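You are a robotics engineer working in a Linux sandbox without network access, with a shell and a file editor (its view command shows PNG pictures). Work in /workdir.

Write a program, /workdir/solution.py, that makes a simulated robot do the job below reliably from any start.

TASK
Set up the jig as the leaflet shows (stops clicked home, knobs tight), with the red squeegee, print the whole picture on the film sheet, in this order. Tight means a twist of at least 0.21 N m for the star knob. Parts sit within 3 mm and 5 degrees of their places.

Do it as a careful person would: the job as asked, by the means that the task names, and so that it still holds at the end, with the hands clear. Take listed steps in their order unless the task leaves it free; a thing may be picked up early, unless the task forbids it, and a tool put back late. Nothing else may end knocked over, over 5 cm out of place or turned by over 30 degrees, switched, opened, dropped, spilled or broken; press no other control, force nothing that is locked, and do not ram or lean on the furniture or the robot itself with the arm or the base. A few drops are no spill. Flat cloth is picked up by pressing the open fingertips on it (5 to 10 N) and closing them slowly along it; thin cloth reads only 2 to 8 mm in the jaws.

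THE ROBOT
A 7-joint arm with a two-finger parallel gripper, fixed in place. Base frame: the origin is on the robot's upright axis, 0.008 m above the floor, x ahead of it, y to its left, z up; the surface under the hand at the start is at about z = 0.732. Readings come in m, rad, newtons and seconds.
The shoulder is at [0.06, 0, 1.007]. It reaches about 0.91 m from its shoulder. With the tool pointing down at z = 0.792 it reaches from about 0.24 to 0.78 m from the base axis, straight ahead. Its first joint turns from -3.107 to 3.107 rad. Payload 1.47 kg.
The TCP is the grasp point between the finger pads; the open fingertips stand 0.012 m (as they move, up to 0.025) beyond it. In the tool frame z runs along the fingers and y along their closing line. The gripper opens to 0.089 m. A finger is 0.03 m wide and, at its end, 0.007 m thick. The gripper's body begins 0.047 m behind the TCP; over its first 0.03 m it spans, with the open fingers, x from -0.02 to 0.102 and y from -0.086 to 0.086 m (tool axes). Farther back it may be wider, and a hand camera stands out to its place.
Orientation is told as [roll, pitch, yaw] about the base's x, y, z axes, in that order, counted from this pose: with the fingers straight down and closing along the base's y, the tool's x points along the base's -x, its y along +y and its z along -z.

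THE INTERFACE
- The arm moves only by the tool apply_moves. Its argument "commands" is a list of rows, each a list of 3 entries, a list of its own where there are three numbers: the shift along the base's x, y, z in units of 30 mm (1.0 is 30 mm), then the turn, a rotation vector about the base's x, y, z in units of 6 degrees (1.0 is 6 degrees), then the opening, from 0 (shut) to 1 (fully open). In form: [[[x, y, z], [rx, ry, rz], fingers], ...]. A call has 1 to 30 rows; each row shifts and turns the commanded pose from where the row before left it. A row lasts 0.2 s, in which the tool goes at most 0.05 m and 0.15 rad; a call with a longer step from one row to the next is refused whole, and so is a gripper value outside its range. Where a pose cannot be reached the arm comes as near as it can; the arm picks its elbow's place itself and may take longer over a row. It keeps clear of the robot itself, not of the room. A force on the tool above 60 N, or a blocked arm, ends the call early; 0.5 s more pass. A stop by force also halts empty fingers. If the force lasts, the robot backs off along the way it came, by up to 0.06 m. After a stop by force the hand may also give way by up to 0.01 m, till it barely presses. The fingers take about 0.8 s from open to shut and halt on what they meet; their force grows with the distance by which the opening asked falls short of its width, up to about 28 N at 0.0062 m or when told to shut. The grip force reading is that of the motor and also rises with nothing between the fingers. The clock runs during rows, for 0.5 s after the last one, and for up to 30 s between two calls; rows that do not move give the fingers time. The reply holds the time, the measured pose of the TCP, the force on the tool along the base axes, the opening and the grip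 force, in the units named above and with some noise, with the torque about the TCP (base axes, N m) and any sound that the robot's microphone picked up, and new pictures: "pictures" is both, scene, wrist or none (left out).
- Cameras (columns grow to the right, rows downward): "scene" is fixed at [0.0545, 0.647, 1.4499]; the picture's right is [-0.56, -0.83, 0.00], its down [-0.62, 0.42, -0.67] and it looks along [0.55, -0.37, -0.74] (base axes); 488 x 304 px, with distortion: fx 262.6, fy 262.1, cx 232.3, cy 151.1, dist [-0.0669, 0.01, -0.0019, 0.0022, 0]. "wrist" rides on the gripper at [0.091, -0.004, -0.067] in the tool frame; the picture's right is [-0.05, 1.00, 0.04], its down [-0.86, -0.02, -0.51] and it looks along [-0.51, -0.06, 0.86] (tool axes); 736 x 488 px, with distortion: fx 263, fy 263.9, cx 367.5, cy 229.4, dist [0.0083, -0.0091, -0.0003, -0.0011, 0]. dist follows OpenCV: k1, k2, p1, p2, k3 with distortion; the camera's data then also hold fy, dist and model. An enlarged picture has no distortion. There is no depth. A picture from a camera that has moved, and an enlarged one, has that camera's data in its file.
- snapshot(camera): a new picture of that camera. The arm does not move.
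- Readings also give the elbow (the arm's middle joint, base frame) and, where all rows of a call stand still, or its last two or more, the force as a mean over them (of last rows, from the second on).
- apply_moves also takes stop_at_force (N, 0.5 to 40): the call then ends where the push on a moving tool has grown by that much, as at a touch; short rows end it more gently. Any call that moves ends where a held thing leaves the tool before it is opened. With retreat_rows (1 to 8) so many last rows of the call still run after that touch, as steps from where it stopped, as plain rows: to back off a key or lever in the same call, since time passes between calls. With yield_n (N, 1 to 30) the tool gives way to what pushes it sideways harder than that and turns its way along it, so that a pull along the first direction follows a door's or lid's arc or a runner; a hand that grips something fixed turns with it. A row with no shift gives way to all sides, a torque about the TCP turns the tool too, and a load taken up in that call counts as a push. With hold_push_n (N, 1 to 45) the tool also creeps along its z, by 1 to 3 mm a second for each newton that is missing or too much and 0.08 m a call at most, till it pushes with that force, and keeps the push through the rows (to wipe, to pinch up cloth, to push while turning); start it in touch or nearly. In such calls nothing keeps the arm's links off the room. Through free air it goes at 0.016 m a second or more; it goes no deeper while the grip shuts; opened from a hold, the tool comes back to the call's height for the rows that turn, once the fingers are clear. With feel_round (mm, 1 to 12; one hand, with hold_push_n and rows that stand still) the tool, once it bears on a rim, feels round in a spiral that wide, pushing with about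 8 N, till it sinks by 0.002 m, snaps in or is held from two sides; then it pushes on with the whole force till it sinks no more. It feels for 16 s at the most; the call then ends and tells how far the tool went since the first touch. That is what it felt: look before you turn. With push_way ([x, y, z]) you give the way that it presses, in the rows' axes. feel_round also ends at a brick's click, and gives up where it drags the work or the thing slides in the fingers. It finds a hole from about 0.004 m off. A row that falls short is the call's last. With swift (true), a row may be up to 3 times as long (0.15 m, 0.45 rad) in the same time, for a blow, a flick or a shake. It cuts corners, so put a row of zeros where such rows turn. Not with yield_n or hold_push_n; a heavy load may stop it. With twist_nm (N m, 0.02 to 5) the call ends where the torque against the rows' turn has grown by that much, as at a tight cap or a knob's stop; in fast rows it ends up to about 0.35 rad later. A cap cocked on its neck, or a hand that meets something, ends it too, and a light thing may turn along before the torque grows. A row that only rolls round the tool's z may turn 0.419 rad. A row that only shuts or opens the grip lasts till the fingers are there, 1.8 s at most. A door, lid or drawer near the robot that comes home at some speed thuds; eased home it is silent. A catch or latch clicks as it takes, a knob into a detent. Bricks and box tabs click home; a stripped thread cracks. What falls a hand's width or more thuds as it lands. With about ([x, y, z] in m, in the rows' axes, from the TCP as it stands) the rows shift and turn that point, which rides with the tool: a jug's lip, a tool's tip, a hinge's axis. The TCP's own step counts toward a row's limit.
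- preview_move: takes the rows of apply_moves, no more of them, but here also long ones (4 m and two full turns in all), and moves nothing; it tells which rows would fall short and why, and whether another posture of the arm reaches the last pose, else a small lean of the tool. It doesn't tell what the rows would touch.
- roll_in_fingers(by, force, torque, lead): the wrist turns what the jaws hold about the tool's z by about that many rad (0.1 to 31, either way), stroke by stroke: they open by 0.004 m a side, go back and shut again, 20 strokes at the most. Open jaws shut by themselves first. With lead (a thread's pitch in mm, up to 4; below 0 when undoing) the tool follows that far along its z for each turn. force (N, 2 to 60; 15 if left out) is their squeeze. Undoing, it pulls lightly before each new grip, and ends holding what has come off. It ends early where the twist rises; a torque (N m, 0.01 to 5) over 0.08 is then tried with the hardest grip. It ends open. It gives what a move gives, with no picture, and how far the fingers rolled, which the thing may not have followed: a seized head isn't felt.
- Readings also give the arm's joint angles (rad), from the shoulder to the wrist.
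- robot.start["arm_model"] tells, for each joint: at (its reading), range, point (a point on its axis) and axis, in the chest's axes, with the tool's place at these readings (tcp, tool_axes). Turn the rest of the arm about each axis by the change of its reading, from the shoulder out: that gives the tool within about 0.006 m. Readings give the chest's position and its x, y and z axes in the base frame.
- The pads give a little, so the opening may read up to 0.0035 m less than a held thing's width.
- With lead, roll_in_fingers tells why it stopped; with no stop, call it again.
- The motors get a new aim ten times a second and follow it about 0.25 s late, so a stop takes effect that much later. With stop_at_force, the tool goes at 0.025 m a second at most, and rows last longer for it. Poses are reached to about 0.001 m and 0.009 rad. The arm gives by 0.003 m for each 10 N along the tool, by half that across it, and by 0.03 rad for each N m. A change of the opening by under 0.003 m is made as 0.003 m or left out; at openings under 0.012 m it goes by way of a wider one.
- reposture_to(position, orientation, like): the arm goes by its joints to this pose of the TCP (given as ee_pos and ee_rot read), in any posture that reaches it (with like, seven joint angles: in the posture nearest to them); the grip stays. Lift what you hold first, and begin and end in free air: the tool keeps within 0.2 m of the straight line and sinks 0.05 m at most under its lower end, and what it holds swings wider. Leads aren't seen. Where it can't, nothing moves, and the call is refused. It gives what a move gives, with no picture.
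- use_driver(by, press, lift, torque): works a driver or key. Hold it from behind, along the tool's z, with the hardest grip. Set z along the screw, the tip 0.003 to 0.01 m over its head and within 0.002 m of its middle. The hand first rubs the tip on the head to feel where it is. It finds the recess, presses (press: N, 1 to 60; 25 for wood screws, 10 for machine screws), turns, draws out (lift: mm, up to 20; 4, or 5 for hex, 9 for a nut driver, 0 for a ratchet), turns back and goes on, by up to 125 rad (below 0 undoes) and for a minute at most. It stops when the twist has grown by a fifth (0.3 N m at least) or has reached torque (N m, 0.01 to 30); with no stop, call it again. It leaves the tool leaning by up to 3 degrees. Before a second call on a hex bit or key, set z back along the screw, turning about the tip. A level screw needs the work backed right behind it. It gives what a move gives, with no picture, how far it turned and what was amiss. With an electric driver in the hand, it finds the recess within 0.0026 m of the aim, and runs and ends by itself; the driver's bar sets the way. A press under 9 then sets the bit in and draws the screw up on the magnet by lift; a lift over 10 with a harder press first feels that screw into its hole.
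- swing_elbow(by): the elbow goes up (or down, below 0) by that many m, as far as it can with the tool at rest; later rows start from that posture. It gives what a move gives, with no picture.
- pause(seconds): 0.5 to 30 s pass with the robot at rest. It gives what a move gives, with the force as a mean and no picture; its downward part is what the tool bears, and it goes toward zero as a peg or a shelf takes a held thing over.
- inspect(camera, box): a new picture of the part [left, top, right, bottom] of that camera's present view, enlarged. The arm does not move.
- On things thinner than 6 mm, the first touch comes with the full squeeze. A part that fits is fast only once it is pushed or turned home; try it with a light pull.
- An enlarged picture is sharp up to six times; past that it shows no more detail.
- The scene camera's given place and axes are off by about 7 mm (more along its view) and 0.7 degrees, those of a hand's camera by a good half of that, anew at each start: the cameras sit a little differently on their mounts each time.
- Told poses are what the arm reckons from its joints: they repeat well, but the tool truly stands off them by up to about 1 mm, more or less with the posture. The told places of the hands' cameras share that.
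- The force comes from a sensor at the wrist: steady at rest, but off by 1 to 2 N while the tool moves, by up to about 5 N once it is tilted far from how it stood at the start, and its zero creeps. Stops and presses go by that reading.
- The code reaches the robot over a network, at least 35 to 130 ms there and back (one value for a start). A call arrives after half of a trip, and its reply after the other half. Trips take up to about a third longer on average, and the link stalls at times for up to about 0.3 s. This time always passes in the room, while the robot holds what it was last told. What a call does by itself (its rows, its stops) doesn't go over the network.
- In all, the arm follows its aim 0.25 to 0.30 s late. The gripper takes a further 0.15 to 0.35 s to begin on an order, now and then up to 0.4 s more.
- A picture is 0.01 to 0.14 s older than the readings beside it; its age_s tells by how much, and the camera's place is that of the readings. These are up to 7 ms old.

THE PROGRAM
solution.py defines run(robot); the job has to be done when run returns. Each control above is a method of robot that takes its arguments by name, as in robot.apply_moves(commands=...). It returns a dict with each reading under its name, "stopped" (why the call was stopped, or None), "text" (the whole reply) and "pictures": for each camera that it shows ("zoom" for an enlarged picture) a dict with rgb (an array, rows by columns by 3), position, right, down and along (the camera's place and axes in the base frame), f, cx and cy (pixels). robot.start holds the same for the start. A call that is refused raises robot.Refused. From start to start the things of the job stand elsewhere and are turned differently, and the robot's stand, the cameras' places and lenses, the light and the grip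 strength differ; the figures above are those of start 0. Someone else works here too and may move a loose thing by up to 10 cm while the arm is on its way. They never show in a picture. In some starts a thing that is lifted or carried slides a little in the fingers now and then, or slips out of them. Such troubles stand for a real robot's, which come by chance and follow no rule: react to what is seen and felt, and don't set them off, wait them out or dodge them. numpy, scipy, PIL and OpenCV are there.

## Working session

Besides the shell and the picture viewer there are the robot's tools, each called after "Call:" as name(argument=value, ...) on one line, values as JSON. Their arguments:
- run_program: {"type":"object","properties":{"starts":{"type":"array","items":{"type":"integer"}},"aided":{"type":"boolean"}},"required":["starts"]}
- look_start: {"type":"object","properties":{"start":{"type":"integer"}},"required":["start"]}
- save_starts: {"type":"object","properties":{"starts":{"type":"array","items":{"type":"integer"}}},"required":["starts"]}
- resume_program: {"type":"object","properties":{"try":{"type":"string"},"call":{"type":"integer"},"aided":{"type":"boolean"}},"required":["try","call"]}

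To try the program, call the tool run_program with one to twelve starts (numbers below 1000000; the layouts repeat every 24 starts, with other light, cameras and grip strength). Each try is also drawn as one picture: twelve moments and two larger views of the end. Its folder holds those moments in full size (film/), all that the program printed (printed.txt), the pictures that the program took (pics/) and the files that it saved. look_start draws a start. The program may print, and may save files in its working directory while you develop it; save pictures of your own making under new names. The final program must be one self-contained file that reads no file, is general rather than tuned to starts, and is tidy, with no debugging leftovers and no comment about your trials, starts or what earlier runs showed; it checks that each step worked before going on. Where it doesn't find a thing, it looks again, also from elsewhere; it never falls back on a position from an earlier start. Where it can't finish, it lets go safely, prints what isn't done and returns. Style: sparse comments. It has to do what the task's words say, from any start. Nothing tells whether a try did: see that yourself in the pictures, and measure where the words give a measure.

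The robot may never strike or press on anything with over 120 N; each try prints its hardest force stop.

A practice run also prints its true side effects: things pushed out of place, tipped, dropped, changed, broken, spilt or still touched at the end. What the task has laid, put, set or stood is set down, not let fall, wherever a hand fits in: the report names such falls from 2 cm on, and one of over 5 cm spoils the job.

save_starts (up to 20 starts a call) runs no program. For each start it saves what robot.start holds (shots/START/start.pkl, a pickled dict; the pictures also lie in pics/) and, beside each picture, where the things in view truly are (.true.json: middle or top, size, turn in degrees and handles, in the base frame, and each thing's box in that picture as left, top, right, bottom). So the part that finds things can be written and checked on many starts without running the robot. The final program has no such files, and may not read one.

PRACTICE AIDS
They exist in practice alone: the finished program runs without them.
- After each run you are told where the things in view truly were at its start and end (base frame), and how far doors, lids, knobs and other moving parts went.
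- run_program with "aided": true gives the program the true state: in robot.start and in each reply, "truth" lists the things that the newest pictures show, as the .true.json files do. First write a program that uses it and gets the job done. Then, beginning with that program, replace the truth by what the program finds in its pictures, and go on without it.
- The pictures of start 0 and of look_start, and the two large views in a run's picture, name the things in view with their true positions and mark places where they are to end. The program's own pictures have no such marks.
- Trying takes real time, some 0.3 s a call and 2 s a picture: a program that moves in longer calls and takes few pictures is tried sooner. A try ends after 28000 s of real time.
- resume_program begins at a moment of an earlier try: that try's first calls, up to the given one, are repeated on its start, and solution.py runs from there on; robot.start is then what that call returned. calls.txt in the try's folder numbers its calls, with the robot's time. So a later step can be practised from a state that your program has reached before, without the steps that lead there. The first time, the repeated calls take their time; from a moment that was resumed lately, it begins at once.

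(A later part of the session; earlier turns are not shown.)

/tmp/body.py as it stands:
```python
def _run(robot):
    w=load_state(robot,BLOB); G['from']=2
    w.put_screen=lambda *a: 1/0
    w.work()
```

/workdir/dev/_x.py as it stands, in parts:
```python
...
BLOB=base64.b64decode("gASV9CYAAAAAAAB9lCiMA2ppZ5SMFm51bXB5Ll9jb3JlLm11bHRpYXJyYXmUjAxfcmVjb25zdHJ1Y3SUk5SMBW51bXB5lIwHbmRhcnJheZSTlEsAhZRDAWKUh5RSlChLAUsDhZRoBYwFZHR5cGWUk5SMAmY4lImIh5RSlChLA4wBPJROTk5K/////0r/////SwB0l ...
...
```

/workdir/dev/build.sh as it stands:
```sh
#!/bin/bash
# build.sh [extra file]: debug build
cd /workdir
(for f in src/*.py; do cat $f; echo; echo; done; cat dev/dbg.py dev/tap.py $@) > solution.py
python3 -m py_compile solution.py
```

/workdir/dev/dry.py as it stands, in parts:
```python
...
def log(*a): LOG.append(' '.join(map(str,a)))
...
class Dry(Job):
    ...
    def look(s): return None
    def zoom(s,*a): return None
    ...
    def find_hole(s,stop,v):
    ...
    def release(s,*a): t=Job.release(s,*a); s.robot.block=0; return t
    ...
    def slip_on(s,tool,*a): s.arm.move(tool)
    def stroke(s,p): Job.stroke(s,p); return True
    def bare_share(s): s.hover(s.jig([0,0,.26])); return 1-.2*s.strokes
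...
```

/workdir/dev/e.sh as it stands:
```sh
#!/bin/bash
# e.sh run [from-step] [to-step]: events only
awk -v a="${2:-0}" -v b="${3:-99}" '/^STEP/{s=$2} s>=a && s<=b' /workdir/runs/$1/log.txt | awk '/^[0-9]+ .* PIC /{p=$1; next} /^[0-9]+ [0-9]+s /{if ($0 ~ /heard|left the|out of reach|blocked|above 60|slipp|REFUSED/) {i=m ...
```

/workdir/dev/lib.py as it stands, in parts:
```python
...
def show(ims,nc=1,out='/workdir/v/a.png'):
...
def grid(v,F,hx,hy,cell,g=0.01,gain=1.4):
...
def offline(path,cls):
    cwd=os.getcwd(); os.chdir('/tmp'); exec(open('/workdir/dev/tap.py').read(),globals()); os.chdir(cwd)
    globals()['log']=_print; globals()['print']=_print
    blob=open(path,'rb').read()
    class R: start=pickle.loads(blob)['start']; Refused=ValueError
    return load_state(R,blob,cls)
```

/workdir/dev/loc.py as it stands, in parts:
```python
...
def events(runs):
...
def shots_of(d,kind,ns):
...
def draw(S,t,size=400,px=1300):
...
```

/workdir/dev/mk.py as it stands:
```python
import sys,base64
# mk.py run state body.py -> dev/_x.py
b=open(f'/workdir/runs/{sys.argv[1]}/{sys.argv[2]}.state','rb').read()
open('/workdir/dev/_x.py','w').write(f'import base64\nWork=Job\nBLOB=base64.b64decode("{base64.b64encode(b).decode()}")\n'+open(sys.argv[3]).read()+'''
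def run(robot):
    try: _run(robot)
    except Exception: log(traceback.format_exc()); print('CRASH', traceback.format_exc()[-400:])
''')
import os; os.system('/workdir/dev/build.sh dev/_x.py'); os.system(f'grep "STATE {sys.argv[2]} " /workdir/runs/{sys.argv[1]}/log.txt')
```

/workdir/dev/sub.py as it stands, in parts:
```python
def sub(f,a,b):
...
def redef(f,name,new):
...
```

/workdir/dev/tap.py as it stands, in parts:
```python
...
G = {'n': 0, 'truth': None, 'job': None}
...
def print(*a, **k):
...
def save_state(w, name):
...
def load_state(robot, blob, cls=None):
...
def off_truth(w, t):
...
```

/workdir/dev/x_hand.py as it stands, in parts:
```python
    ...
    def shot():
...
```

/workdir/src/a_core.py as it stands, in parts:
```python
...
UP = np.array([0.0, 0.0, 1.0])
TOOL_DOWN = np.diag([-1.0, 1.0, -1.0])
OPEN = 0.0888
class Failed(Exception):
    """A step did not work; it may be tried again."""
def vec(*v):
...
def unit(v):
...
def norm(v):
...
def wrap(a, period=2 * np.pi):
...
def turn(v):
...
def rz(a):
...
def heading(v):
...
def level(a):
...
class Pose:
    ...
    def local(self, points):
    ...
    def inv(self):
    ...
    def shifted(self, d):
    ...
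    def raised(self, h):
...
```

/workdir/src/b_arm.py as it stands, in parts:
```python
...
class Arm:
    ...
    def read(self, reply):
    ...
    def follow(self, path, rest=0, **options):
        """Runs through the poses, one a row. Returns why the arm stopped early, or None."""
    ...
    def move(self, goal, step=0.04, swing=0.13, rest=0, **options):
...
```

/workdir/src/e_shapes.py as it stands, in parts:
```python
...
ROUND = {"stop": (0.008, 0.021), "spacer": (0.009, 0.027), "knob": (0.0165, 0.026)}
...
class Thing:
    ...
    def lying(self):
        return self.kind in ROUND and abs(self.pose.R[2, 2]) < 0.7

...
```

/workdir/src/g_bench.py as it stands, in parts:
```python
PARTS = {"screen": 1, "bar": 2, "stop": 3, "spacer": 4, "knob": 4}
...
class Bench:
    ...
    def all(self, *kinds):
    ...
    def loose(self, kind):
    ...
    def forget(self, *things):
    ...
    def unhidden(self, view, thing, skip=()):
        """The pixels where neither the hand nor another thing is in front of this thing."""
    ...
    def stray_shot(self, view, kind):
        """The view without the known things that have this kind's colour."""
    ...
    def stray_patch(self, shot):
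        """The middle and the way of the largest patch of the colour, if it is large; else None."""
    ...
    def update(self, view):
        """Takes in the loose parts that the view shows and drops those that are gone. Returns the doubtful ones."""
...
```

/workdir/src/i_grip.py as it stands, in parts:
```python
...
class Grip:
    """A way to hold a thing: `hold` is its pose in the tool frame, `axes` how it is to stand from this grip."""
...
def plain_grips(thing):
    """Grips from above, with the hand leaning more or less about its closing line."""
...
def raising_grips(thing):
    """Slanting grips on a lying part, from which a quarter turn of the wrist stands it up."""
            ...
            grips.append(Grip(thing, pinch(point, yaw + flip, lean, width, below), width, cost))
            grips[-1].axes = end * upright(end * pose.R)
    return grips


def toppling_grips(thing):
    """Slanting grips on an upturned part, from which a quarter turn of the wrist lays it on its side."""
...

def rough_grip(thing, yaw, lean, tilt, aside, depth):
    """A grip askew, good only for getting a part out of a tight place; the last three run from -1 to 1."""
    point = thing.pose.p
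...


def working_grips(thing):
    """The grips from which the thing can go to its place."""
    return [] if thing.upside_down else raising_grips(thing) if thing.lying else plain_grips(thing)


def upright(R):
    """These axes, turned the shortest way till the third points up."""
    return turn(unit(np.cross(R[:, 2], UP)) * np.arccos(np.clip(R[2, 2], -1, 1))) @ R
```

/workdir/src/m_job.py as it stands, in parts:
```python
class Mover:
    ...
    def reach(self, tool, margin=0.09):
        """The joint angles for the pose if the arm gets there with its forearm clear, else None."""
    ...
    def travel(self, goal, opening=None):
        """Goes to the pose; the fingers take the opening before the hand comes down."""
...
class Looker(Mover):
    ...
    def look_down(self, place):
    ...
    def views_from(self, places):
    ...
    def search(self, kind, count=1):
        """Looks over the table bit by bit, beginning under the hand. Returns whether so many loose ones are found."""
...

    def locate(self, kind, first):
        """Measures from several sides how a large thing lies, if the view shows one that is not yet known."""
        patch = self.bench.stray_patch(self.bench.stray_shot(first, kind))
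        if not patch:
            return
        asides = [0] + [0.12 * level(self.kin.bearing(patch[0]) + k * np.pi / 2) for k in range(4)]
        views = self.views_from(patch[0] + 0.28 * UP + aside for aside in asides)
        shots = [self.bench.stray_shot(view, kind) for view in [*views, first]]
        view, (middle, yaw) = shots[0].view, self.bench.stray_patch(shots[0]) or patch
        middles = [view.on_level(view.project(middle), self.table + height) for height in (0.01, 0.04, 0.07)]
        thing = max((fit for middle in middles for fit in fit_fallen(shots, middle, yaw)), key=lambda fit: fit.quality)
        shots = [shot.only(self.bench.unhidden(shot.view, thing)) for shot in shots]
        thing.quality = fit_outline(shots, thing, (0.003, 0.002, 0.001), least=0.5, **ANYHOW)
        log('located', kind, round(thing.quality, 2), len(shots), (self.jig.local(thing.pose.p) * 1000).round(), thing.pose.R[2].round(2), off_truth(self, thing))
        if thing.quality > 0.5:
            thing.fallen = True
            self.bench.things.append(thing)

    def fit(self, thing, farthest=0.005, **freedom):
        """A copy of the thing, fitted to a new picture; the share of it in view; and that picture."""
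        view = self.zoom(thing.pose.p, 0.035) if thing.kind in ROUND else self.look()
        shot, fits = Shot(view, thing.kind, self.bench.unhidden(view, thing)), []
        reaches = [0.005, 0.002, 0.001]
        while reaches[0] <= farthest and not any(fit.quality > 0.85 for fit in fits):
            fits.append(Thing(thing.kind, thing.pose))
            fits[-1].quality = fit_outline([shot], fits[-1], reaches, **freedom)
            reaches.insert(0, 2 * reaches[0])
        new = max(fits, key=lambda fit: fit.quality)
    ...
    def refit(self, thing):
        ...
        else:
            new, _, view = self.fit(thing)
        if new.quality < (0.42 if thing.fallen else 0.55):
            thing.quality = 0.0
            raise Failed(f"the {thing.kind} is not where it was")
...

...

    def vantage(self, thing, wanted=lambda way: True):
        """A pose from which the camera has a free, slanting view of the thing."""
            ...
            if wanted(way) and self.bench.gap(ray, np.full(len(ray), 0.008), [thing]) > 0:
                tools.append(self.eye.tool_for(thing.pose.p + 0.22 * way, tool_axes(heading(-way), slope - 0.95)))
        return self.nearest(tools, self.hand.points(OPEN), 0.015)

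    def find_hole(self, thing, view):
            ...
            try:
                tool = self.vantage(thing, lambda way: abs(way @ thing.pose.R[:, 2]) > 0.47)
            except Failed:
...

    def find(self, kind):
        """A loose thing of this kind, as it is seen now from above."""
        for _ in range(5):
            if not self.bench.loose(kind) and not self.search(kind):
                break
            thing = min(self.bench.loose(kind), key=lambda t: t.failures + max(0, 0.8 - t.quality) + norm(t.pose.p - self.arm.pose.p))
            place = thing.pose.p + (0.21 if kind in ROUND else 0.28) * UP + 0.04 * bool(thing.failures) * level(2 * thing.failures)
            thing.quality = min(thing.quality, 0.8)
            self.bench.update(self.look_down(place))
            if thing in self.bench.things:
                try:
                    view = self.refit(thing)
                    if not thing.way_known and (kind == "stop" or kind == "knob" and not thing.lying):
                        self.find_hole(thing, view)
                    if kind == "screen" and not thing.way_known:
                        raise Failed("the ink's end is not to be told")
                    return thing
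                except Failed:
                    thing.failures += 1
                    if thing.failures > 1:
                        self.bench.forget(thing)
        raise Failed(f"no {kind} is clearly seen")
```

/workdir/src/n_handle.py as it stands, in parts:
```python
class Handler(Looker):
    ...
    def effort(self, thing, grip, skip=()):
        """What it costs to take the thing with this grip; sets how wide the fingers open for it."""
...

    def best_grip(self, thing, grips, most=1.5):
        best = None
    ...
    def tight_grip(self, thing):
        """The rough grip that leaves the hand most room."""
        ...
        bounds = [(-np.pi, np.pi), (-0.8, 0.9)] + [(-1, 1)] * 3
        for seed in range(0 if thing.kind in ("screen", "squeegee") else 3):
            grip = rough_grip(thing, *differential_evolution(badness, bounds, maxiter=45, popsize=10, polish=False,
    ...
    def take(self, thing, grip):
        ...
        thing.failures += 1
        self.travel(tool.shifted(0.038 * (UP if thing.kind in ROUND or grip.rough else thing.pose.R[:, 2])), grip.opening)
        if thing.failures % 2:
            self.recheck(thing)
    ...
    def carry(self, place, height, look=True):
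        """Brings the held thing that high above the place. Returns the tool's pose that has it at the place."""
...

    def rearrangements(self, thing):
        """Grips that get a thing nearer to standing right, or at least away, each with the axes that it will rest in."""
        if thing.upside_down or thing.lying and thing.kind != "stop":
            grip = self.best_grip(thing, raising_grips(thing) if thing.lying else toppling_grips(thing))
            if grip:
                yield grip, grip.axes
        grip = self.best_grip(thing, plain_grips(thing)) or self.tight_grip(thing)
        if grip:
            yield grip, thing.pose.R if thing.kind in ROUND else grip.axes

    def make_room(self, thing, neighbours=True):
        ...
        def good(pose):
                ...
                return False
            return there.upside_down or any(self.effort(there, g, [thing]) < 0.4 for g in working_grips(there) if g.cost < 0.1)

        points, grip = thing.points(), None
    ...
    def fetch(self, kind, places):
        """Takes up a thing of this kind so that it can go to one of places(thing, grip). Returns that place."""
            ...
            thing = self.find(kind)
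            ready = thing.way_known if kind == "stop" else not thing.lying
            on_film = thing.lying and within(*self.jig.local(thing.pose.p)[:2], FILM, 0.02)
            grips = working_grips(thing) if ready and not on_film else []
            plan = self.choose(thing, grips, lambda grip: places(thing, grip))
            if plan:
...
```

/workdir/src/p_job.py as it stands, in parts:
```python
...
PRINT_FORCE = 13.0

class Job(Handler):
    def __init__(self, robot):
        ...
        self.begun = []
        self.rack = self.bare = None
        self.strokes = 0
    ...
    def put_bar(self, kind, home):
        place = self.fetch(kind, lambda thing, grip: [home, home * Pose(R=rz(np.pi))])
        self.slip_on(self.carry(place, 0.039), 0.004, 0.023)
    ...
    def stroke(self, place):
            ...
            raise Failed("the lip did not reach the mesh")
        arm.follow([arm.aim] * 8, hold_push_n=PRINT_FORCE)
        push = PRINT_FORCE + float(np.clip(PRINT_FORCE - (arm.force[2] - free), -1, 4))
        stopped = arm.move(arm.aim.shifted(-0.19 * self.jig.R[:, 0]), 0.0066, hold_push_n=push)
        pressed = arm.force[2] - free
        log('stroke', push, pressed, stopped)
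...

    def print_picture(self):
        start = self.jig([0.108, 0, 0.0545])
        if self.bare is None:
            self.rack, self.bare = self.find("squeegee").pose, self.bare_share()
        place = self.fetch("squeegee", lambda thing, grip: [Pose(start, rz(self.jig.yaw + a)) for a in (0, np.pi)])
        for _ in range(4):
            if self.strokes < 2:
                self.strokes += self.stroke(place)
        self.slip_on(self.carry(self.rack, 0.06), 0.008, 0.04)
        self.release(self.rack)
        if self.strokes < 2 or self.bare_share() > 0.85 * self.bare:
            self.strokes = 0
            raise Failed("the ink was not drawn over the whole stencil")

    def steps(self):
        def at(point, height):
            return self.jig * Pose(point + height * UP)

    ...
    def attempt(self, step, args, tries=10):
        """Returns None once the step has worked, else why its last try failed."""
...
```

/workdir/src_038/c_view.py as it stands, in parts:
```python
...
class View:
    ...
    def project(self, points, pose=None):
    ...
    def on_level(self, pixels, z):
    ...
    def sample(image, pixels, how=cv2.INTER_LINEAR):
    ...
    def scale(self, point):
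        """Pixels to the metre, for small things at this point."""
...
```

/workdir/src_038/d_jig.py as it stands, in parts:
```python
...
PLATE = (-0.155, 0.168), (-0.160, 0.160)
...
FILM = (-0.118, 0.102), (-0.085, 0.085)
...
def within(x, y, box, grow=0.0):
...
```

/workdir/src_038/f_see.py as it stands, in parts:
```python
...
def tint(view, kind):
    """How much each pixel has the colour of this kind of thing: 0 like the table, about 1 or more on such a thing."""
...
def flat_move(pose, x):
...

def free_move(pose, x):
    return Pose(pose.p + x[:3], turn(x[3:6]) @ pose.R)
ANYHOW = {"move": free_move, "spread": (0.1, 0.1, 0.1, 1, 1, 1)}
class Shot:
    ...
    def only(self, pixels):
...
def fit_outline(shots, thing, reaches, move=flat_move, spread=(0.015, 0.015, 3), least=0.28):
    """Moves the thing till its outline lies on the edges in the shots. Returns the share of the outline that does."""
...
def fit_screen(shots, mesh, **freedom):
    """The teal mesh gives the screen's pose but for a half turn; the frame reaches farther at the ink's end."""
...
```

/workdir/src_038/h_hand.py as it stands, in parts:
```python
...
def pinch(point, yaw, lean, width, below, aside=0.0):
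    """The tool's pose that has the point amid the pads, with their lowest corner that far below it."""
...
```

View /workdir/v/a.png

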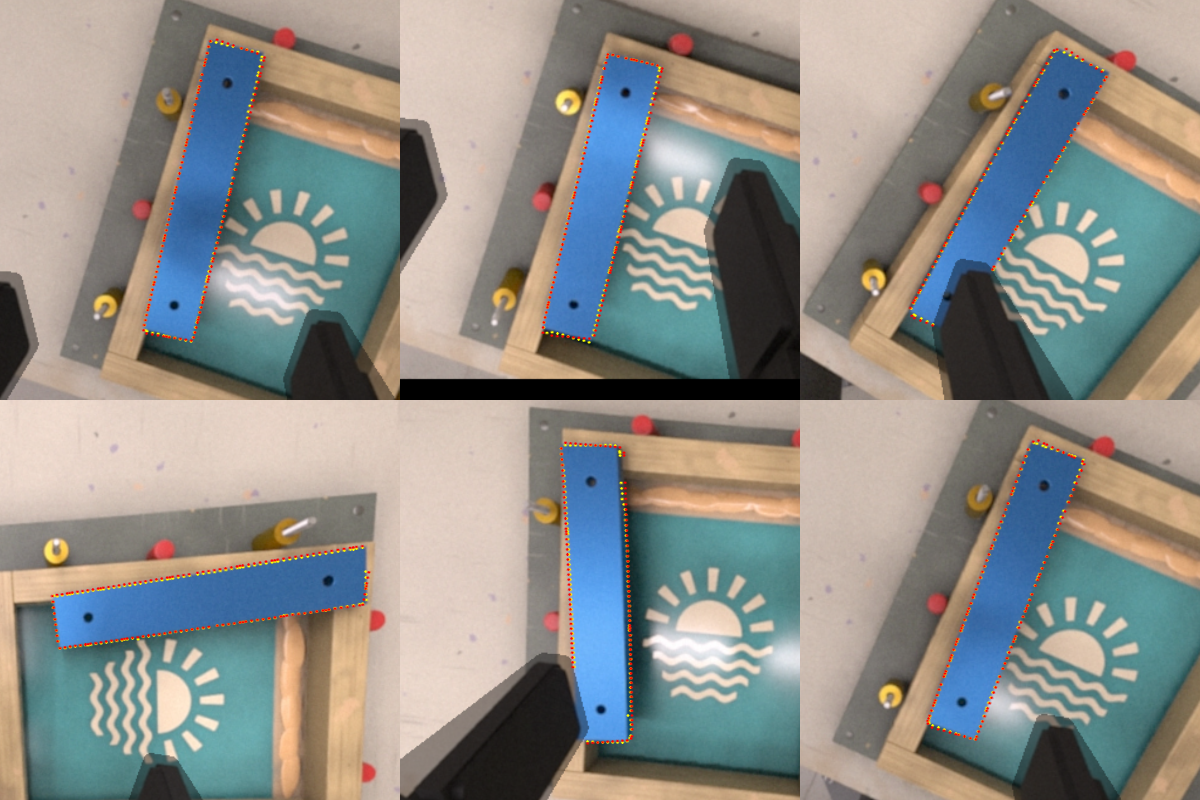

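```bash
cd /workdir && python3 - <<'E'
exec(open('dev/sub.py').read())
redef('m','locate','''
    def locate(self, kind, first):
        """Measures from several sides how a large thing lies, if the view shows one that is not yet known."""
        patch = self.bench.stray_patch(self.bench.stray_shot(first, kind))
        if not patch:
            return
        view = next(self.views_from([patch[0] + 0.28 * UP]), first)
        middle, yaw = self.bench.stray_patch(self.bench.stray_shot(view, kind)) or patch
        middles = [view.on_level(view.project(middle), self.table + height) for height in (0.01, 0.035, 0.06)]
        views = [view, *self.views_aslant(Thing(kind, Pose(middles[-1], rz(yaw))))]
        shots = [self.bench.stray_shot(view, kind) for view in views]
        thing = max((fit for middle in middles for fit in fit_fallen(shots, middle, yaw)), key=lambda fit: fit.quality)
        shots = [shot.only(self.bench.unhidden(shot.view, thing)) for shot in shots]
        thing.quality = fit_outline(shots, thing, (0.003, 0.002, 0.001), least=0.5, **ANYHOW)
        log('located', kind, round(thing.quality, 2), len(shots), (self.jig.local(thing.pose.p) * 1000).round(), thing.pose.R[2].round(2), off_truth(self, thing))
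        if thing.quality > 0.5:
            thing.fallen = True
            self.bench.things.append(thing)

    def views_aslant(self, thing):
        for side in thing.pose.yaw + np.arange(4) * np.pi / 2:
            try:
                self.travel(self.vantage(thing, 0.33, lambda way: abs(wrap(heading(way) - side)) < 0.5), OPEN)
                yield self.look() if thing.kind == "screen" else self.zoom(thing.pose.p, 0.16)
            except Failed:
                continue
''')
sub('m','def vantage(self, thing, wanted=lambda way: True):','def vantage(self, thing, distance, wanted):')
sub('m','thing.pose.p + 0.22 * way','thing.pose.p + distance * way')
sub('m','self.vantage(thing, lambda way: abs(way @','self.vantage(thing, 0.22, lambda way: abs(way @')
sub('m','''        else:
            new, _, view = self.fit(thing)
''','''        elif thing.kind == "squeegee" and not (thing.fallen or thing.lying):
            new, _, view = self.fit(thing, 0.02, move=rocking_move, spread=(0.002, 0.002, 0.02, 0.1))
        else:
            new, _, view = self.fit(thing, 0.01)
''')
sub('f','''def free_move(''','''def rocking_move(pose, x):
    return flat_move(pose, x) * Pose(R=turn([0, x[3], 0]))


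def free_move(''')
redef('m','find','''
    def find(self, kind):
        """A loose thing of this kind, as it is seen now from above. What has fallen on the jig comes first."""
        def rank(t):
            on_jig = within(*self.jig.local(t.pose.p)[:2], PLATE, 0.01)
            return t.failures + max(0, 0.8 - t.quality) + norm(t.pose.p - self.arm.pose.p) - 3 * on_jig

        for _ in range(5):
            if not self.bench.loose(kind) and not self.search(kind):
                break
            thing = min(self.bench.loose(kind), key=rank)
            place = thing.pose.p + (0.21 if kind in ROUND else 0.28) * UP + 0.04 * bool(thing.failures) * level(2 * thing.failures)
            thing.quality = min(thing.quality, 0.8)
            self.bench.update(self.look_down(place))
            if thing in self.bench.things:
                try:
                    view = self.refit(thing)
                    if not thing.way_known and (kind == "stop" or kind == "knob" and not thing.lying):
                        self.find_hole(thing, view)
                    if kind == "screen" and not thing.way_known:
                        raise Failed("the ink's end is not to be told")
                    return thing
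                except Failed:
                    thing.failures += 1
            if thing.failures > 1 or thing not in self.bench.things:
                self.bench.forget(thing)
                if kind not in ROUND and len(self.bench.all(kind)) < PARTS.get(kind, 1):
                    self.locate(kind, self.look())
        raise Failed(f"no {kind} is clearly seen")
''')
sub('e','''        return self.kind in ROUND and abs(self.pose.R[2, 2]) < 0.7''','''        return abs(self.pose.R[2, 2]) < 0.7''')
redef('f','fit_fallen','''
def blade_colour(shots, pose):
    """How amber the place of the blade looks, if the squeegee lies so."""
    points = pose(list(itertools.product([0], np.linspace(-0.07, 0.07, 15), (-0.036, -0.04, -0.044))))
    return np.mean([shot.view.sample(tint(shot.view, "spacer"), shot.view.project(points)) for shot in shots])


def fit_fallen(shots, middle, yaw):
    """Fits of a large thing that lies anyhow, with the middle and the length of its coloured part roughly as given."""
    kind = shots[0].kind
    if kind == "screen":
        return [fit_screen(shots, Pose(middle, rz(yaw + k * np.pi / 2)), **ANYHOW) for k in range(2)]
    own = Pose() if kind == "bar" else Pose([0, 0, -0.012], rz(np.pi / 2))
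    fits = [Thing(kind, Pose(middle, rz(yaw) @ turn([roll, 0, 0])) * own) for roll in (0, 0.7, -0.7, np.pi / 2)]
    for fit in fits:
        fit.quality = fit_outline(shots, fit, (0.02, 0.008, 0.003, 0.002), **ANYHOW)
    fit = max(fits, key=lambda fit: fit.quality)
    ways = fit.pose, fit.pose * own.inv() * Pose(R=TOOL_DOWN) * own
    fit.pose = max(ways, key=lambda pose: pose.R[2, 2] if kind == "bar" else blade_colour(shots, pose) + pose.R[2, 2] ** 3)
    return [fit]
''')
sub('i','''def rough_grip(''','''def upending_grips(thing):
    """Slanting grips across the handle of a squeegee on its side, from which a quarter turn of the wrist sets it on end."""
    thing, grips = copy.copy(thing), []
    thing.pose = pose = Pose(thing.pose.p, upright(thing.pose.R, [np.sign(thing.pose.R[2, 0]), 0, 0]))
    for end, lean, along in itertools.product((1, -1), (0.8, 1.0, 0.65), (0, 0.02, -0.02)):
        tool = pinch(pose([0, along, 0.012]) + 0.011 * UP, heading(end * pose.R[:, 1]), lean, 0.074, 0.007)
        grips.append(Grip(thing, tool, 0.074, abs(lean - 0.8) + 20 * abs(along)))
        grips[-1].axes = upright(pose.R, [0, end, 0])
    return grips


def rough_grip(''')
redef('i','working_grips','''
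def working_grips(thing):
    """The grips from which the thing can go to its place."""
    if thing.upside_down or thing.lying and thing.kind in ("spacer", "knob"):
        return []
    return raising_grips(thing) if thing.lying and thing.kind == "stop" else plain_grips(thing)


def righting_grips(thing):
    """The grips from which a thing that has no working grip can be set down so that it has one, or is nearer to that."""
    if thing.kind == "squeegee":
        return upending_grips(thing) if abs(thing.pose.R[2, 0]) > 0.5 else []
    return toppling_grips(thing) if thing.upside_down else [] if working_grips(thing) else raising_grips(thing)
''')
redef('i','upright','''
def upright(R, own=UP):
    """These axes, turned the shortest way till this direction in them points up."""
    return turn(unit(np.cross(R @ own, UP)) * np.arccos(np.clip(R[2] @ own, -1, 1))) @ R
''')
sub('i','grips[-1].axes = end * upright(end * pose.R)','grips[-1].axes = upright(pose.R, end * UP)')
redef('n','rearrangements','''
    def rearrangements(self, thing):
        """Grips that get a thing nearer to standing right, or at least away, each with the axes that it will rest in."""
        grip = self.best_grip(thing, righting_grips(thing), 2.5 if thing.kind == "squeegee" else 1.5)
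        if grip:
            yield grip, grip.axes
        grip = thing.kind != "squeegee" and (self.best_grip(thing, plain_grips(thing), 1.5) or self.tight_grip(thing))
        if grip:
            yield grip, thing.pose.R if thing.kind in ROUND else grip.axes
''')
sub('n','def best_grip(self, thing, grips, most=1.5):','def best_grip(self, thing, grips, most):')
sub('n','0 if thing.kind in ("screen", "squeegee") else 3','0 if thing.kind == "screen" else 3')
sub('n','''            return there.upside_down or any(self.effort(there, g, [thing]) < 0.4 for g in working_grips(there) if g.cost < 0.1)
''','''            grips = [grip for grip in working_grips(there) if grip.cost < 0.1 or thing.kind == "squeegee"]
            return not grips or any(self.effort(there, grip, [thing]) < grip.cost + 0.4 for grip in grips)
''')
sub('n','''            ready = thing.way_known if kind == "stop" else not thing.lying
            on_film = thing.lying and within(*self.jig.local(thing.pose.p)[:2], FILM, 0.02)
            grips = working_grips(thing) if ready and not on_film else []
''','''            on_film = thing.lying and within(*self.jig.local(thing.pose.p)[:2], FILM, 0.02)
            grips = [] if kind == "stop" and (on_film or not thing.way_known) else working_grips(thing)
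''')
sub('n','''        self.travel(tool.shifted(0.038 * (UP if thing.kind in ROUND or grip.rough else thing.pose.R[:, 2])), grip.opening)
''','''        self.travel(tool.shifted(0.038 * unit(UP - tool.R[2, 1] * tool.R[:, 1] * (not grip.rough))), grip.opening)
''')
redef('b','push','''
    def push(self, force, aside=0.0, step=0.003, rest=2, **options):
        return self.move(self.aim.shifted(aside), step, rest=rest, hold_push_n=force, push_way=[0, 0, -1], **options)
''')
sub('p','''        arm.follow([arm.aim] * 8, hold_push_n=PRINT_FORCE)
''','''        arm.push(PRINT_FORCE, rest=7)
''')
sub('p','''        stopped = arm.move(arm.aim.shifted(-0.19 * self.jig.R[:, 0]), 0.0066, hold_push_n=push)
''','''        stopped = arm.push(push, -0.19 * self.jig.R[:, 0], 0.0066, rest=0)
''')
redef('p','print_picture','''
    def print_picture(self):
        def both_ways(pose):
            return [pose, pose * Pose(R=rz(np.pi))]

        self.bare = self.bare or self.bare_share()
        place = self.fetch("squeegee", lambda thing, grip: both_ways(self.jig * Pose([0.108, 0, 0.0545])))
        for _ in range(4):
            if self.strokes < 2:
                self.strokes += self.stroke(place)
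        rack = max(both_ways(self.bench.all("holder")[0].pose.raised(0.057)), key=lambda pose: pose.R[:, 0] @ place.R[:, 0])
        self.slip_on(self.carry(rack, 0.06), 0.008, 0.04)
        self.release(rack)
        if self.strokes < 2 or self.bare_share() > 0.85 * self.bare:
            self.strokes = 0
            raise Failed("the ink was not drawn over the whole stencil")
''')
sub('p','self.rack = self.bare = None','self.bare = None')
E
grep -n "lying" src/*.py | grep -v "^src/i_grip" | cut -c1-170; cat dev/dry.py
```

```text
src/e_shapes.py:52:    def lying(self):
src/f_see.py:111:    if move is flat_move and thing.kind in ("stop", "spacer") and not thing.lying:
src/f_see.py:176:    lying = [rz(k * np.pi / 9) @ turn([0, tilt, 0]) @ rz(np.pi / 6) for k in range(18) for tilt in (1.17, np.pi / 2)]
src/f_see.py:177:    return standing, [axes @ TOOL_DOWN for axes in standing] + lying
src/m_job.py:285:        elif thing.kind == "squeegee" and not (thing.fallen or thing.lying):
src/m_job.py:317:        if thing.lying:
src/m_job.py:350:                    if not thing.way_known and (kind == "stop" or kind == "knob" and not thing.lying):
src/n_handle.py:136:        ways = heading(thing.pose.R[:, 2]) + vec(0, np.pi) if thing.lying else thing.pose.yaw + np.arange(8) * np.pi / 4
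src/n_handle.py:188:            on_film = thing.lying and within(*self.jig.local(thing.pose.p)[:2], FILM, 0.02)
exec(open('/workdir/dev/lib.py').read())
import time, traceback
LOG=[]; G={}
def log(*a): LOG.append(' '.join(map(str,a)))
jig_truth=off_truth=way_truth=snap=save_state=lambda *a:''
class Fake:
    Refused=KeyError
    def __init__(s,start): s.start=start; s.kin=Kinematics(start); s.pose=Pose(start['ee_pos'],Rotation.from_euler('xyz',start['ee_rot']).as_matrix()@TOOL_DOWN); s.q=np.array(start['joint angles']); s.t=0; s.block=0; s.w=OPEN; s.bad=0
    def rep(s,stopped=None): return {'ee_pos':s.pose.p,'ee_rot':Rotation.from_matrix(s.pose.R@TOOL_DOWN).as_euler('xyz'),'grip_width':s.w,'force':[0,0,0],'ft_torque':[0,0,0],'joint angles':s.q,'text':'heard: snap','stopped':stopped}
    def apply_moves(s,commands,**o):
        for d,r,g in commands:
            assert norm(d)*.03<=.05 and norm(np.radians(r)*6)<=.42
            s.pose=Pose(s.pose.p+np.array(d)*.03,turn(np.radians(r)*6)@s.pose.R); s.w=max(g*OPEN,s.block)
        q=s.kin.solve(s.pose,0.0,s.q); s.t+=.2*len(commands)+.6
        if q is not None and norm(turn_of(s.kin.forward(q)[0].R@s.pose.R.T))<.01: s.q=q
        else: s.bad+=1
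        return s.rep()
    def reposture_to(s,position,orientation,like):
        s.t+=.75+1.11*abs(s.q-like).max(); s.q=np.array(like); s.pose=s.kin.forward(s.q)[0]; return s.rep()
    def roll_in_fingers(s,**o): return s.rep('the torque asked')
def layout(n):
    T=[]
    for f in glob.glob(f'/workdir/shots/{n}/pics/*.true.json'):
        d=json.load(open(f)); d=d if isinstance(d,list) else d.get('things',d)
        T+=[t for t in d if not any(norm(np.array(t['centre'])-u['centre'])<.002 for u in T)]
    return T
class Dry(Job):
    def survey(s):
        T=s.T; J=s.jig=true_jig(T); s.table=J.p[2]-PLATE_HEIGHT; B=s.bench=Bench(J,s.kin.shoulder); B.update=lambda v:None; B.find_squeegee=lambda v:None
        for t in T:
            k=t['name'].split()[-1]; y=np.radians(t.get('yaw',0)); c=t['centre']
            if k in PIECES and k!='leaflet':
                h={'stop':.008,'spacer':.0135,'knob':.013,'bar':.0045,'screen':.0125,'squeegee':.057}[k]
                B.things.append(Thing(k,Pose([c[0],c[1],s.table+h],rz(y)@ON_SIDE if k=='stop' else rz(y+np.pi/2))))
                if k=='squeegee': B.things.append(Thing('holder',B.things[-1].pose.raised(-.057)))
        B.find_leaflet(View(s.robot.start['pictures']['scene'])); s.notes.append(str((B.top.local(B.all('leaflet')[0].pose.p)[:2]).round(2)) if B.all('leaflet') else 'noleaf')
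        for k,n in PARTS.items():
            while len(B.all(k))<n:
                o=B.all(k)[0]; t=Thing(k,o.pose); t.pose=Pose(s.free_spots(t)[0]+(o.pose.p[2]-s.table)*UP,o.pose.R); B.things.append(t)
        B.all('screen')[0].way_known=True; s.prepare()
    def prepare(s): pass
    def attempt(s,step,args,tries=2): return Job.attempt(s,step,args,2)
    def look(s): return None
    def zoom(s,*a): return None
    def fit(s,t,*a,**k): return Thing(t.kind,t.pose),1,None
    def recheck(s,t): return t,None
    def sits(s,k,h):
        s.hover(h.p+.22*UP); t=[t for t in s.bench.all(k) if norm(t.pose.p-h.p)<.01]
        if t: t[0].fixed=True; return t[0]
    def find_hole(s,stop,v):
        if not stop.lying: return
        try: T=s.vantage(stop, lambda way: abs(way @ stop.pose.R[:, 2]) > 0.47)
        except Failed: return
        s.travel(T,OPEN); stop.way_known=True
    def take(s,t,g):
        s.robot.block=g.width; log('take',t.kind,round(g.cost,2)); s.notes.append(t.kind[:2]+(f'{g.cost:.1f}' if g.cost else '')); Job.take(s,t,g)
    def release(s,*a): t=Job.release(s,*a); s.robot.block=0; return t
    def press(s,*a): Job.press(s,*a); return 0
    def make_room(s,t,*a): s.notes.append('MR'); return Job.make_room(s,t,*a)
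    def slip_on(s,tool,*a): s.arm.move(tool)
    def stroke(s,p): Job.stroke(s,p); return True
    def bare_share(s): s.hover(s.jig([0,0,.26])); return 1-.2*s.strokes
Arm.height_over=lambda s,p:0
def dry(n,cls=Dry):
    LOG.clear(); t0=time.time(); r=Fake(pickle.load(open(f'/workdir/shots/{n}/start.pkl','rb'))); w=cls(r); w.T=layout(n); w.notes=[]
    g=globals(); P=print; g['print']=lambda *a: a[0].startswith('Not') and P(a[0])
    try: w.work()
    except Exception: traceback.print_exc()
    del g['print']
    print(n,f'{r.t:.0f}s cpu{time.time()-t0:.0f} bad{r.bad}',' '.join(w.notes),*{l for l in LOG if 'FAILED' in l},flush=True); return w
if __name__=='__main__':
    for n in sys.argv[1:]: dry(n)
```

```bash
cd /workdir && python3 - <<'E'
exec(open('dev/sub.py').read())
sub('n','''            grips = [grip for grip in working_grips(there) if grip.cost < 0.1 or thing.kind == "squeegee"]
            return not grips or any(self.effort(there, grip, [thing]) < grip.cost + 0.4 for grip in grips)
''','''            grips = [g for g in working_grips(there) or righting_grips(there) if g.cost < 0.1 or thing.kind == "squeegee"]
            return there.upside_down or any(self.effort(there, g, [thing]) < g.cost + 0.4 for g in grips)
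''')
sub('m','''            if thing in self.bench.things:
                try:''','''            if thing in self.bench.things and not (thing.fallen and thing.failures > 1):
                try:''')
redef('p','print_picture','''
    def put_back(self):
        """Sets the squeegee in its holder, the way round that it was if the arm can."""
        rack = max(both_ways(self.bench.all("holder")[0].pose.raised(0.057)),
                   key=lambda pose: (self.reach(pose * self.hold.inv()) is not None, pose.R[:, 0] @ self.origin.R[:, 0]))
        self.slip_on(self.carry(rack, 0.06), 0.008, 0.04)
        self.release(rack)

    def print_picture(self):
        self.bare = self.bare or self.bare_share()
        place = self.fetch("squeegee", lambda thing, grip: both_ways(self.jig * Pose([0.108, 0, 0.0545])))
        for _ in range(4):
            if self.strokes < 2:
                self.strokes += self.stroke(place)
        self.put_back()
        if self.strokes < 2 or self.bare_share() > 0.85 * self.bare:
            self.strokes = 0
            raise Failed("the ink was not drawn over the whole stencil")
''')
sub('p','''class Job(Handler):''','''def both_ways(pose):
    return [pose, pose * Pose(R=rz(np.pi))]


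class Job(Handler):''')
sub('p','[home, home * Pose(R=rz(np.pi))]','both_ways(home)')
E
cat > dev/sq.py <<'E'
def _run(robot):
    w=load_state(robot,BLOB); G['seed']=SEED
    for i in range(N):
        log('STEP',16,'print',i); G['drop']=dict(p=0.5,squeegee=1); w.strokes=1 if i else 0
        why=w.attempt(w.print_picture,(),4); print(i,why)
        if why: break
E
(echo "SEED,N=0,3"; cat dev/sq.py) > /tmp/body.py; python3 dev/mk.py 040_start20 s16 /tmp/body.py
```

```text
STATE s16 after call 476
```

Call:
resume_program(try="040_start20", call=476, aided=true)

```text
start 20: the program ran to its end; ended at 1546 s after 115 calls; force stops 0; side effects: none; picture: runs/044_start20/film.png
truly, at the start (base frame, m): teal printing screen middle [0.474, 0.338, 0.756], turned 151.0 degrees; brass spacer middle [0.386, -0.461, 0.757], turned 19.0 degrees; brass spacer middle [0.381, -0.355, 0.757], turned -39.0 degrees; brass spacer middle [0.361, -0.328, 0.757], turned -88.0 degrees; brass spacer middle [0.487, -0.318, 0.757], turned 132.0 degrees; clamp bar middle [0.428, -0.394, 0.748], turned -69.0 degrees; clamp bar middle [0.488, -0.552, 0.748], turned -87.0 degrees; register stop middle [0.478, -0.242, 0.752], turned -75.0 degrees; register stop middle [0.313, -0.33, 0.752], turned 177.0 degrees; register stop middle [0.36, -0.273, 0.752], turned 41.0 degrees; star knob middle [0.737, -0.188, 0.757], turned 83.0 degrees; star knob middle [0.551, -0.313, 0.757], turned -17.0 degrees; star knob middle [0.409, -0.241, 0.757], turned -159.0 degrees; red squeegee middle [0.634, -0.311, 0.801], turned -87.0 degrees; film sheet middle [0.466, -0.019, 0.762], its own corners [[0.352, 0.06, 0.762], [0.36, -0.109, 0.762], [0.58, -0.098, 0.762],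 [0.572, 0.071, 0.762]], 100% lying open
truly, at the end (base frame, m): teal printing screen middle [0.474, -0.019, 0.776], turned -87.0 degrees; clamp bar middle [0.469, 0.108, 0.793], turned -87.0 degrees; clamp bar middle [0.481, -0.145, 0.793], turned -87.0 degrees; register stop middle [0.624, 0.049, 0.772], turned 112.0 degrees; register stop middle [0.63, -0.071, 0.772], turned -129.0 degrees; star knob middle [0.383, 0.104, 0.811], turned 83.0 degrees; star knob middle [0.565, -0.141, 0.811], turned 93.0 degrees; star knob middle [0.396, -0.15, 0.811], turned 149.0 degrees; star knob middle [0.553, 0.112, 0.811], turned -169.0 degrees; red squeegee middle [0.701, -0.16, 0.762], turned -140.0 degrees; film sheet middle [0.466, -0.019, 0.762], its own corners [[0.352, 0.06, 0.762], [0.36, -0.109, 0.762], [0.58, -0.098, 0.762], [0.572, 0.071, 0.762]], 100% lying open; leaflet middle [0.824, 0.074, 0.876], turned -73.0 degrees
0 no clear way
```

```bash
cd /workdir; R=$(ls runs | tail -1); echo $R; dev/e.sh $R 0 99 150 | head -70
```

```text
044_start20
 STEP 16 print 0
bare 0.7805
484 fit squeegee 0.97 1.0 [-0.1 -0.4 0. ] 0.0 T jig [-0.1 -0.6 -0.7] tilt 90
488 fit squeegee 0.93 1.0 [0.1 0.4 0. ] 0.0 T jig [-0.2 -1. -0.7] tilt 90
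INJECTED squeegee 2 8
488 FAILED print_picture the arm did not arrive (the held thing left the tool (injected))
located squeegee 0.54 5 [222. -156. 18.] [-0.84 -0. -0.54] T jig [-3.4 3. -18.5] tilt 171
521 fit squeegee 0.12 0.99 [1.5 -1. 0. ] 0.0 T jig [-4.8 4.1 -18.5] tilt 171
525 fit squeegee 0.77 0.99 [0.9 -0.4 0. ] 0.0 T jig [-4.2 3.5 -18.5] tilt 171
525 FAILED print_picture no clear way
located squeegee 0.53 5 [223. -156. 18.] [-0.84 -0. -0.54] T jig [-3.5 3. -18.4] tilt 171
552 fit squeegee 0.21 0.99 [1.6 -1.3 0. ] 0.0 T jig [-5. 4.4 -18.4] tilt 171
556 fit squeegee 0.78 0.99 [0.9 0.1 0. ] 0.0 T jig [-4.4 2.9 -18.4] tilt 171
556 FAILED print_picture no clear way
located squeegee 0.55 5 [223. -156. 18.] [-0.84 -0. -0.54] T jig [-3.5 2.8 -18.6] tilt 171
583 fit squeegee 0.13 0.99 [1.4 -1.5 0. ] 0.01 T jig [-4.8 4.4 -18.6] tilt 171
587 fit squeegee 0.77 0.99 [0.8 -0.1 0. ] 0.0 T jig [-4.2 3. -18.6] tilt 171
587 FAILED print_picture no clear way
>> 0 no clear way
```

```bash
cd /workdir && cat >> dev/loc.py <<'E'
def relocate(B,S):
    view=S[0].view; kind=S[0].kind; middle,yaw=B.stray_patch(S[0])
    middles=[view.on_level(view.project(middle),B.top.p[2]+h) for h in (0.01,0.035,0.06)]
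    t=max((f for m in middles for f in fit_fallen(S,m,yaw)),key=lambda f:f.quality)
    S=[s.only(B.unhidden(s.view,t)) for s in S]; t.quality=fit_outline(S,t,(0.003,0.002,0.001),least=0.5,**ANYHOW)
    return t,S
E
cat > /tmp/t.py <<'E'
exec(open('/workdir/dev/loc.py').read())
d,kind,ns,l=next(events(['044']))
B,S=shots_of(d,kind,ns[:-1]); t,S2=relocate(B,S); print(t.quality,t.pose.R[2])
C=draw(S2,t,300,1300)
for s in S:
    v=s.view; z=1300/v.scale(t.pose.p); p=v.project(t.pose.p); M=np.float32([[z,0,150-z*p[0]],[0,z,150-z*p[1]]]); C.append(cv2.warpAffine(s.tint*120,M,(300,300)))
show(C,5)
E
python3 /tmp/t.py
```

```text
Traceback (most recent call last):
  File "/tmp/t.py", line 3, in <module>
    B,S=shots_of(d,kind,ns[:-1]); t,S2=relocate(B,S); print(t.quality,t.pose.R[2])
        ~~~~~~~~^^^^^^^^^^^^^^^^
  File "<string>", line 16, in shots_of
  File "<string>", line 7, in bench_for
IndexError: list index out of range
```

View /workdir/v/a.png

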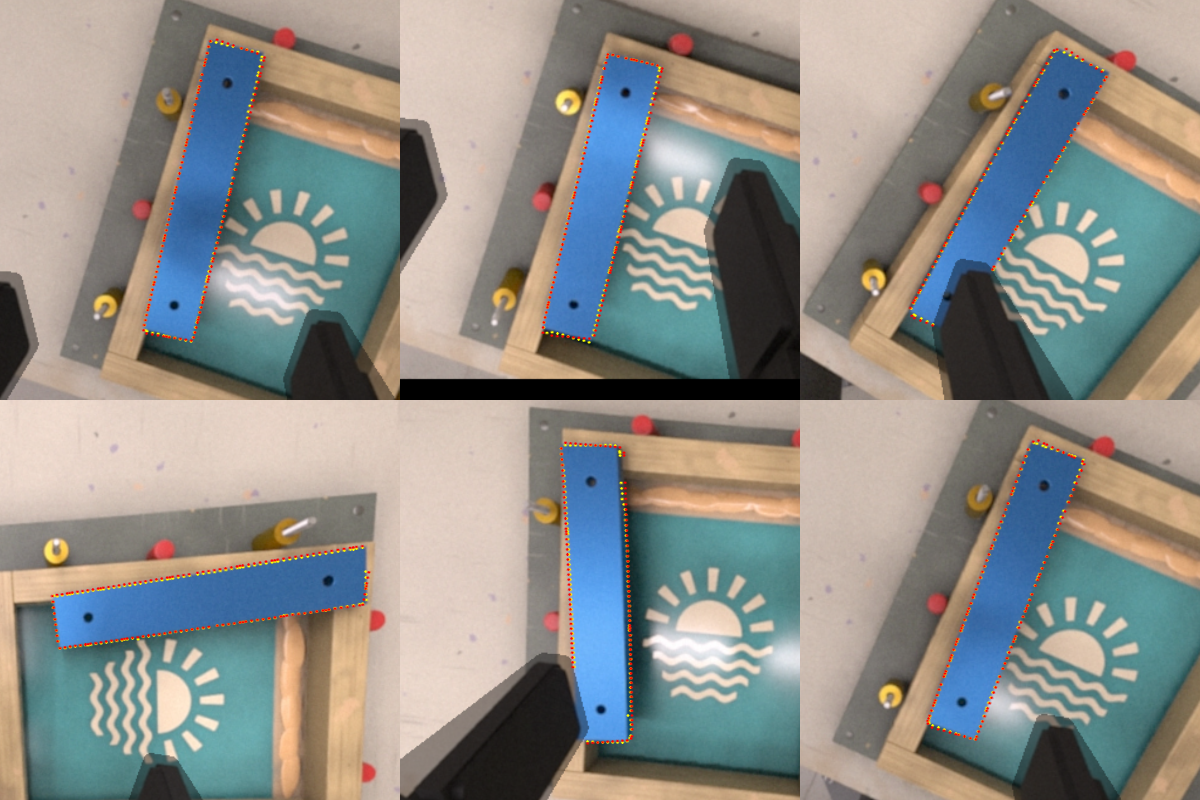

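```bash
cd /workdir && python3 - <<'E'
exec(open('dev/sub.py').read())
sub('/workdir/dev/tap.py','''    return w
def truth_of''','''    save_state(w, 's0')
    return w
def truth_of''')
E
cp runs/040_start20/s16.state runs/044_start20/s0.state; echo "STATE s0 after call 476" >> runs/044_start20/log.txt; python3 /tmp/t.py
```

```text
0.5521821631878557 [-0.8403 -0.0039 -0.5422]
```

View /workdir/v/a.png

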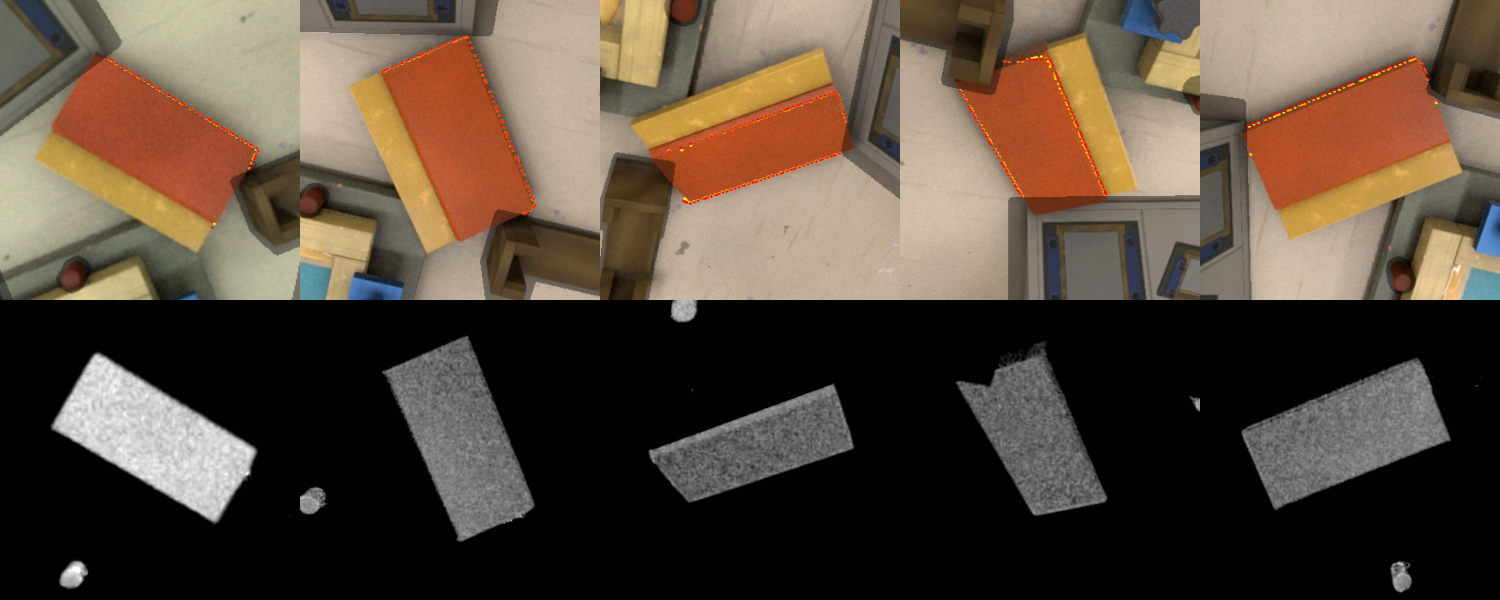

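```bash
cd /workdir && cat > /tmp/t3.py <<'E'
exec(open('/workdir/dev/loc.py').read())
d,kind,ns,l=next(events(['044']))
B,S=shots_of(d,kind,ns[:-1]); T=tr(S[0].view,'squeegee')[0]; print(T)
t,S2=relocate(B,S)
R=upright(t.pose.R,vec(-1,0,0)); P=Pose(T['centre'],R@turn([0,-0.157,0]))
if P.R[2,2]>0: P=Pose(T['centre'],R@turn([0,0.157,0]))
print(P.R[2])
C=[]
for s in S:
    F=P*Pose([-0.011,0,0],turn([0,-np.pi/2,0]))
    C.append(grid(s.view,F,0.07,0.09,0.0004))
show(C,3)
E
python3 /tmp/t3.py
```

```text
{'name': 'red squeegee', 'centre': [0.701, -0.16, 0.762], 'size': [0.15, 0.098, 0.022], 'yaw': -140.0, 'tilt': 171, 'foot_top_z': [0.744, 0.78], 'kind': 'squeegee', 'c': array([ 0.701, -0.16 ,  0.762])}
[-0.9877  0.     -0.1564]
```

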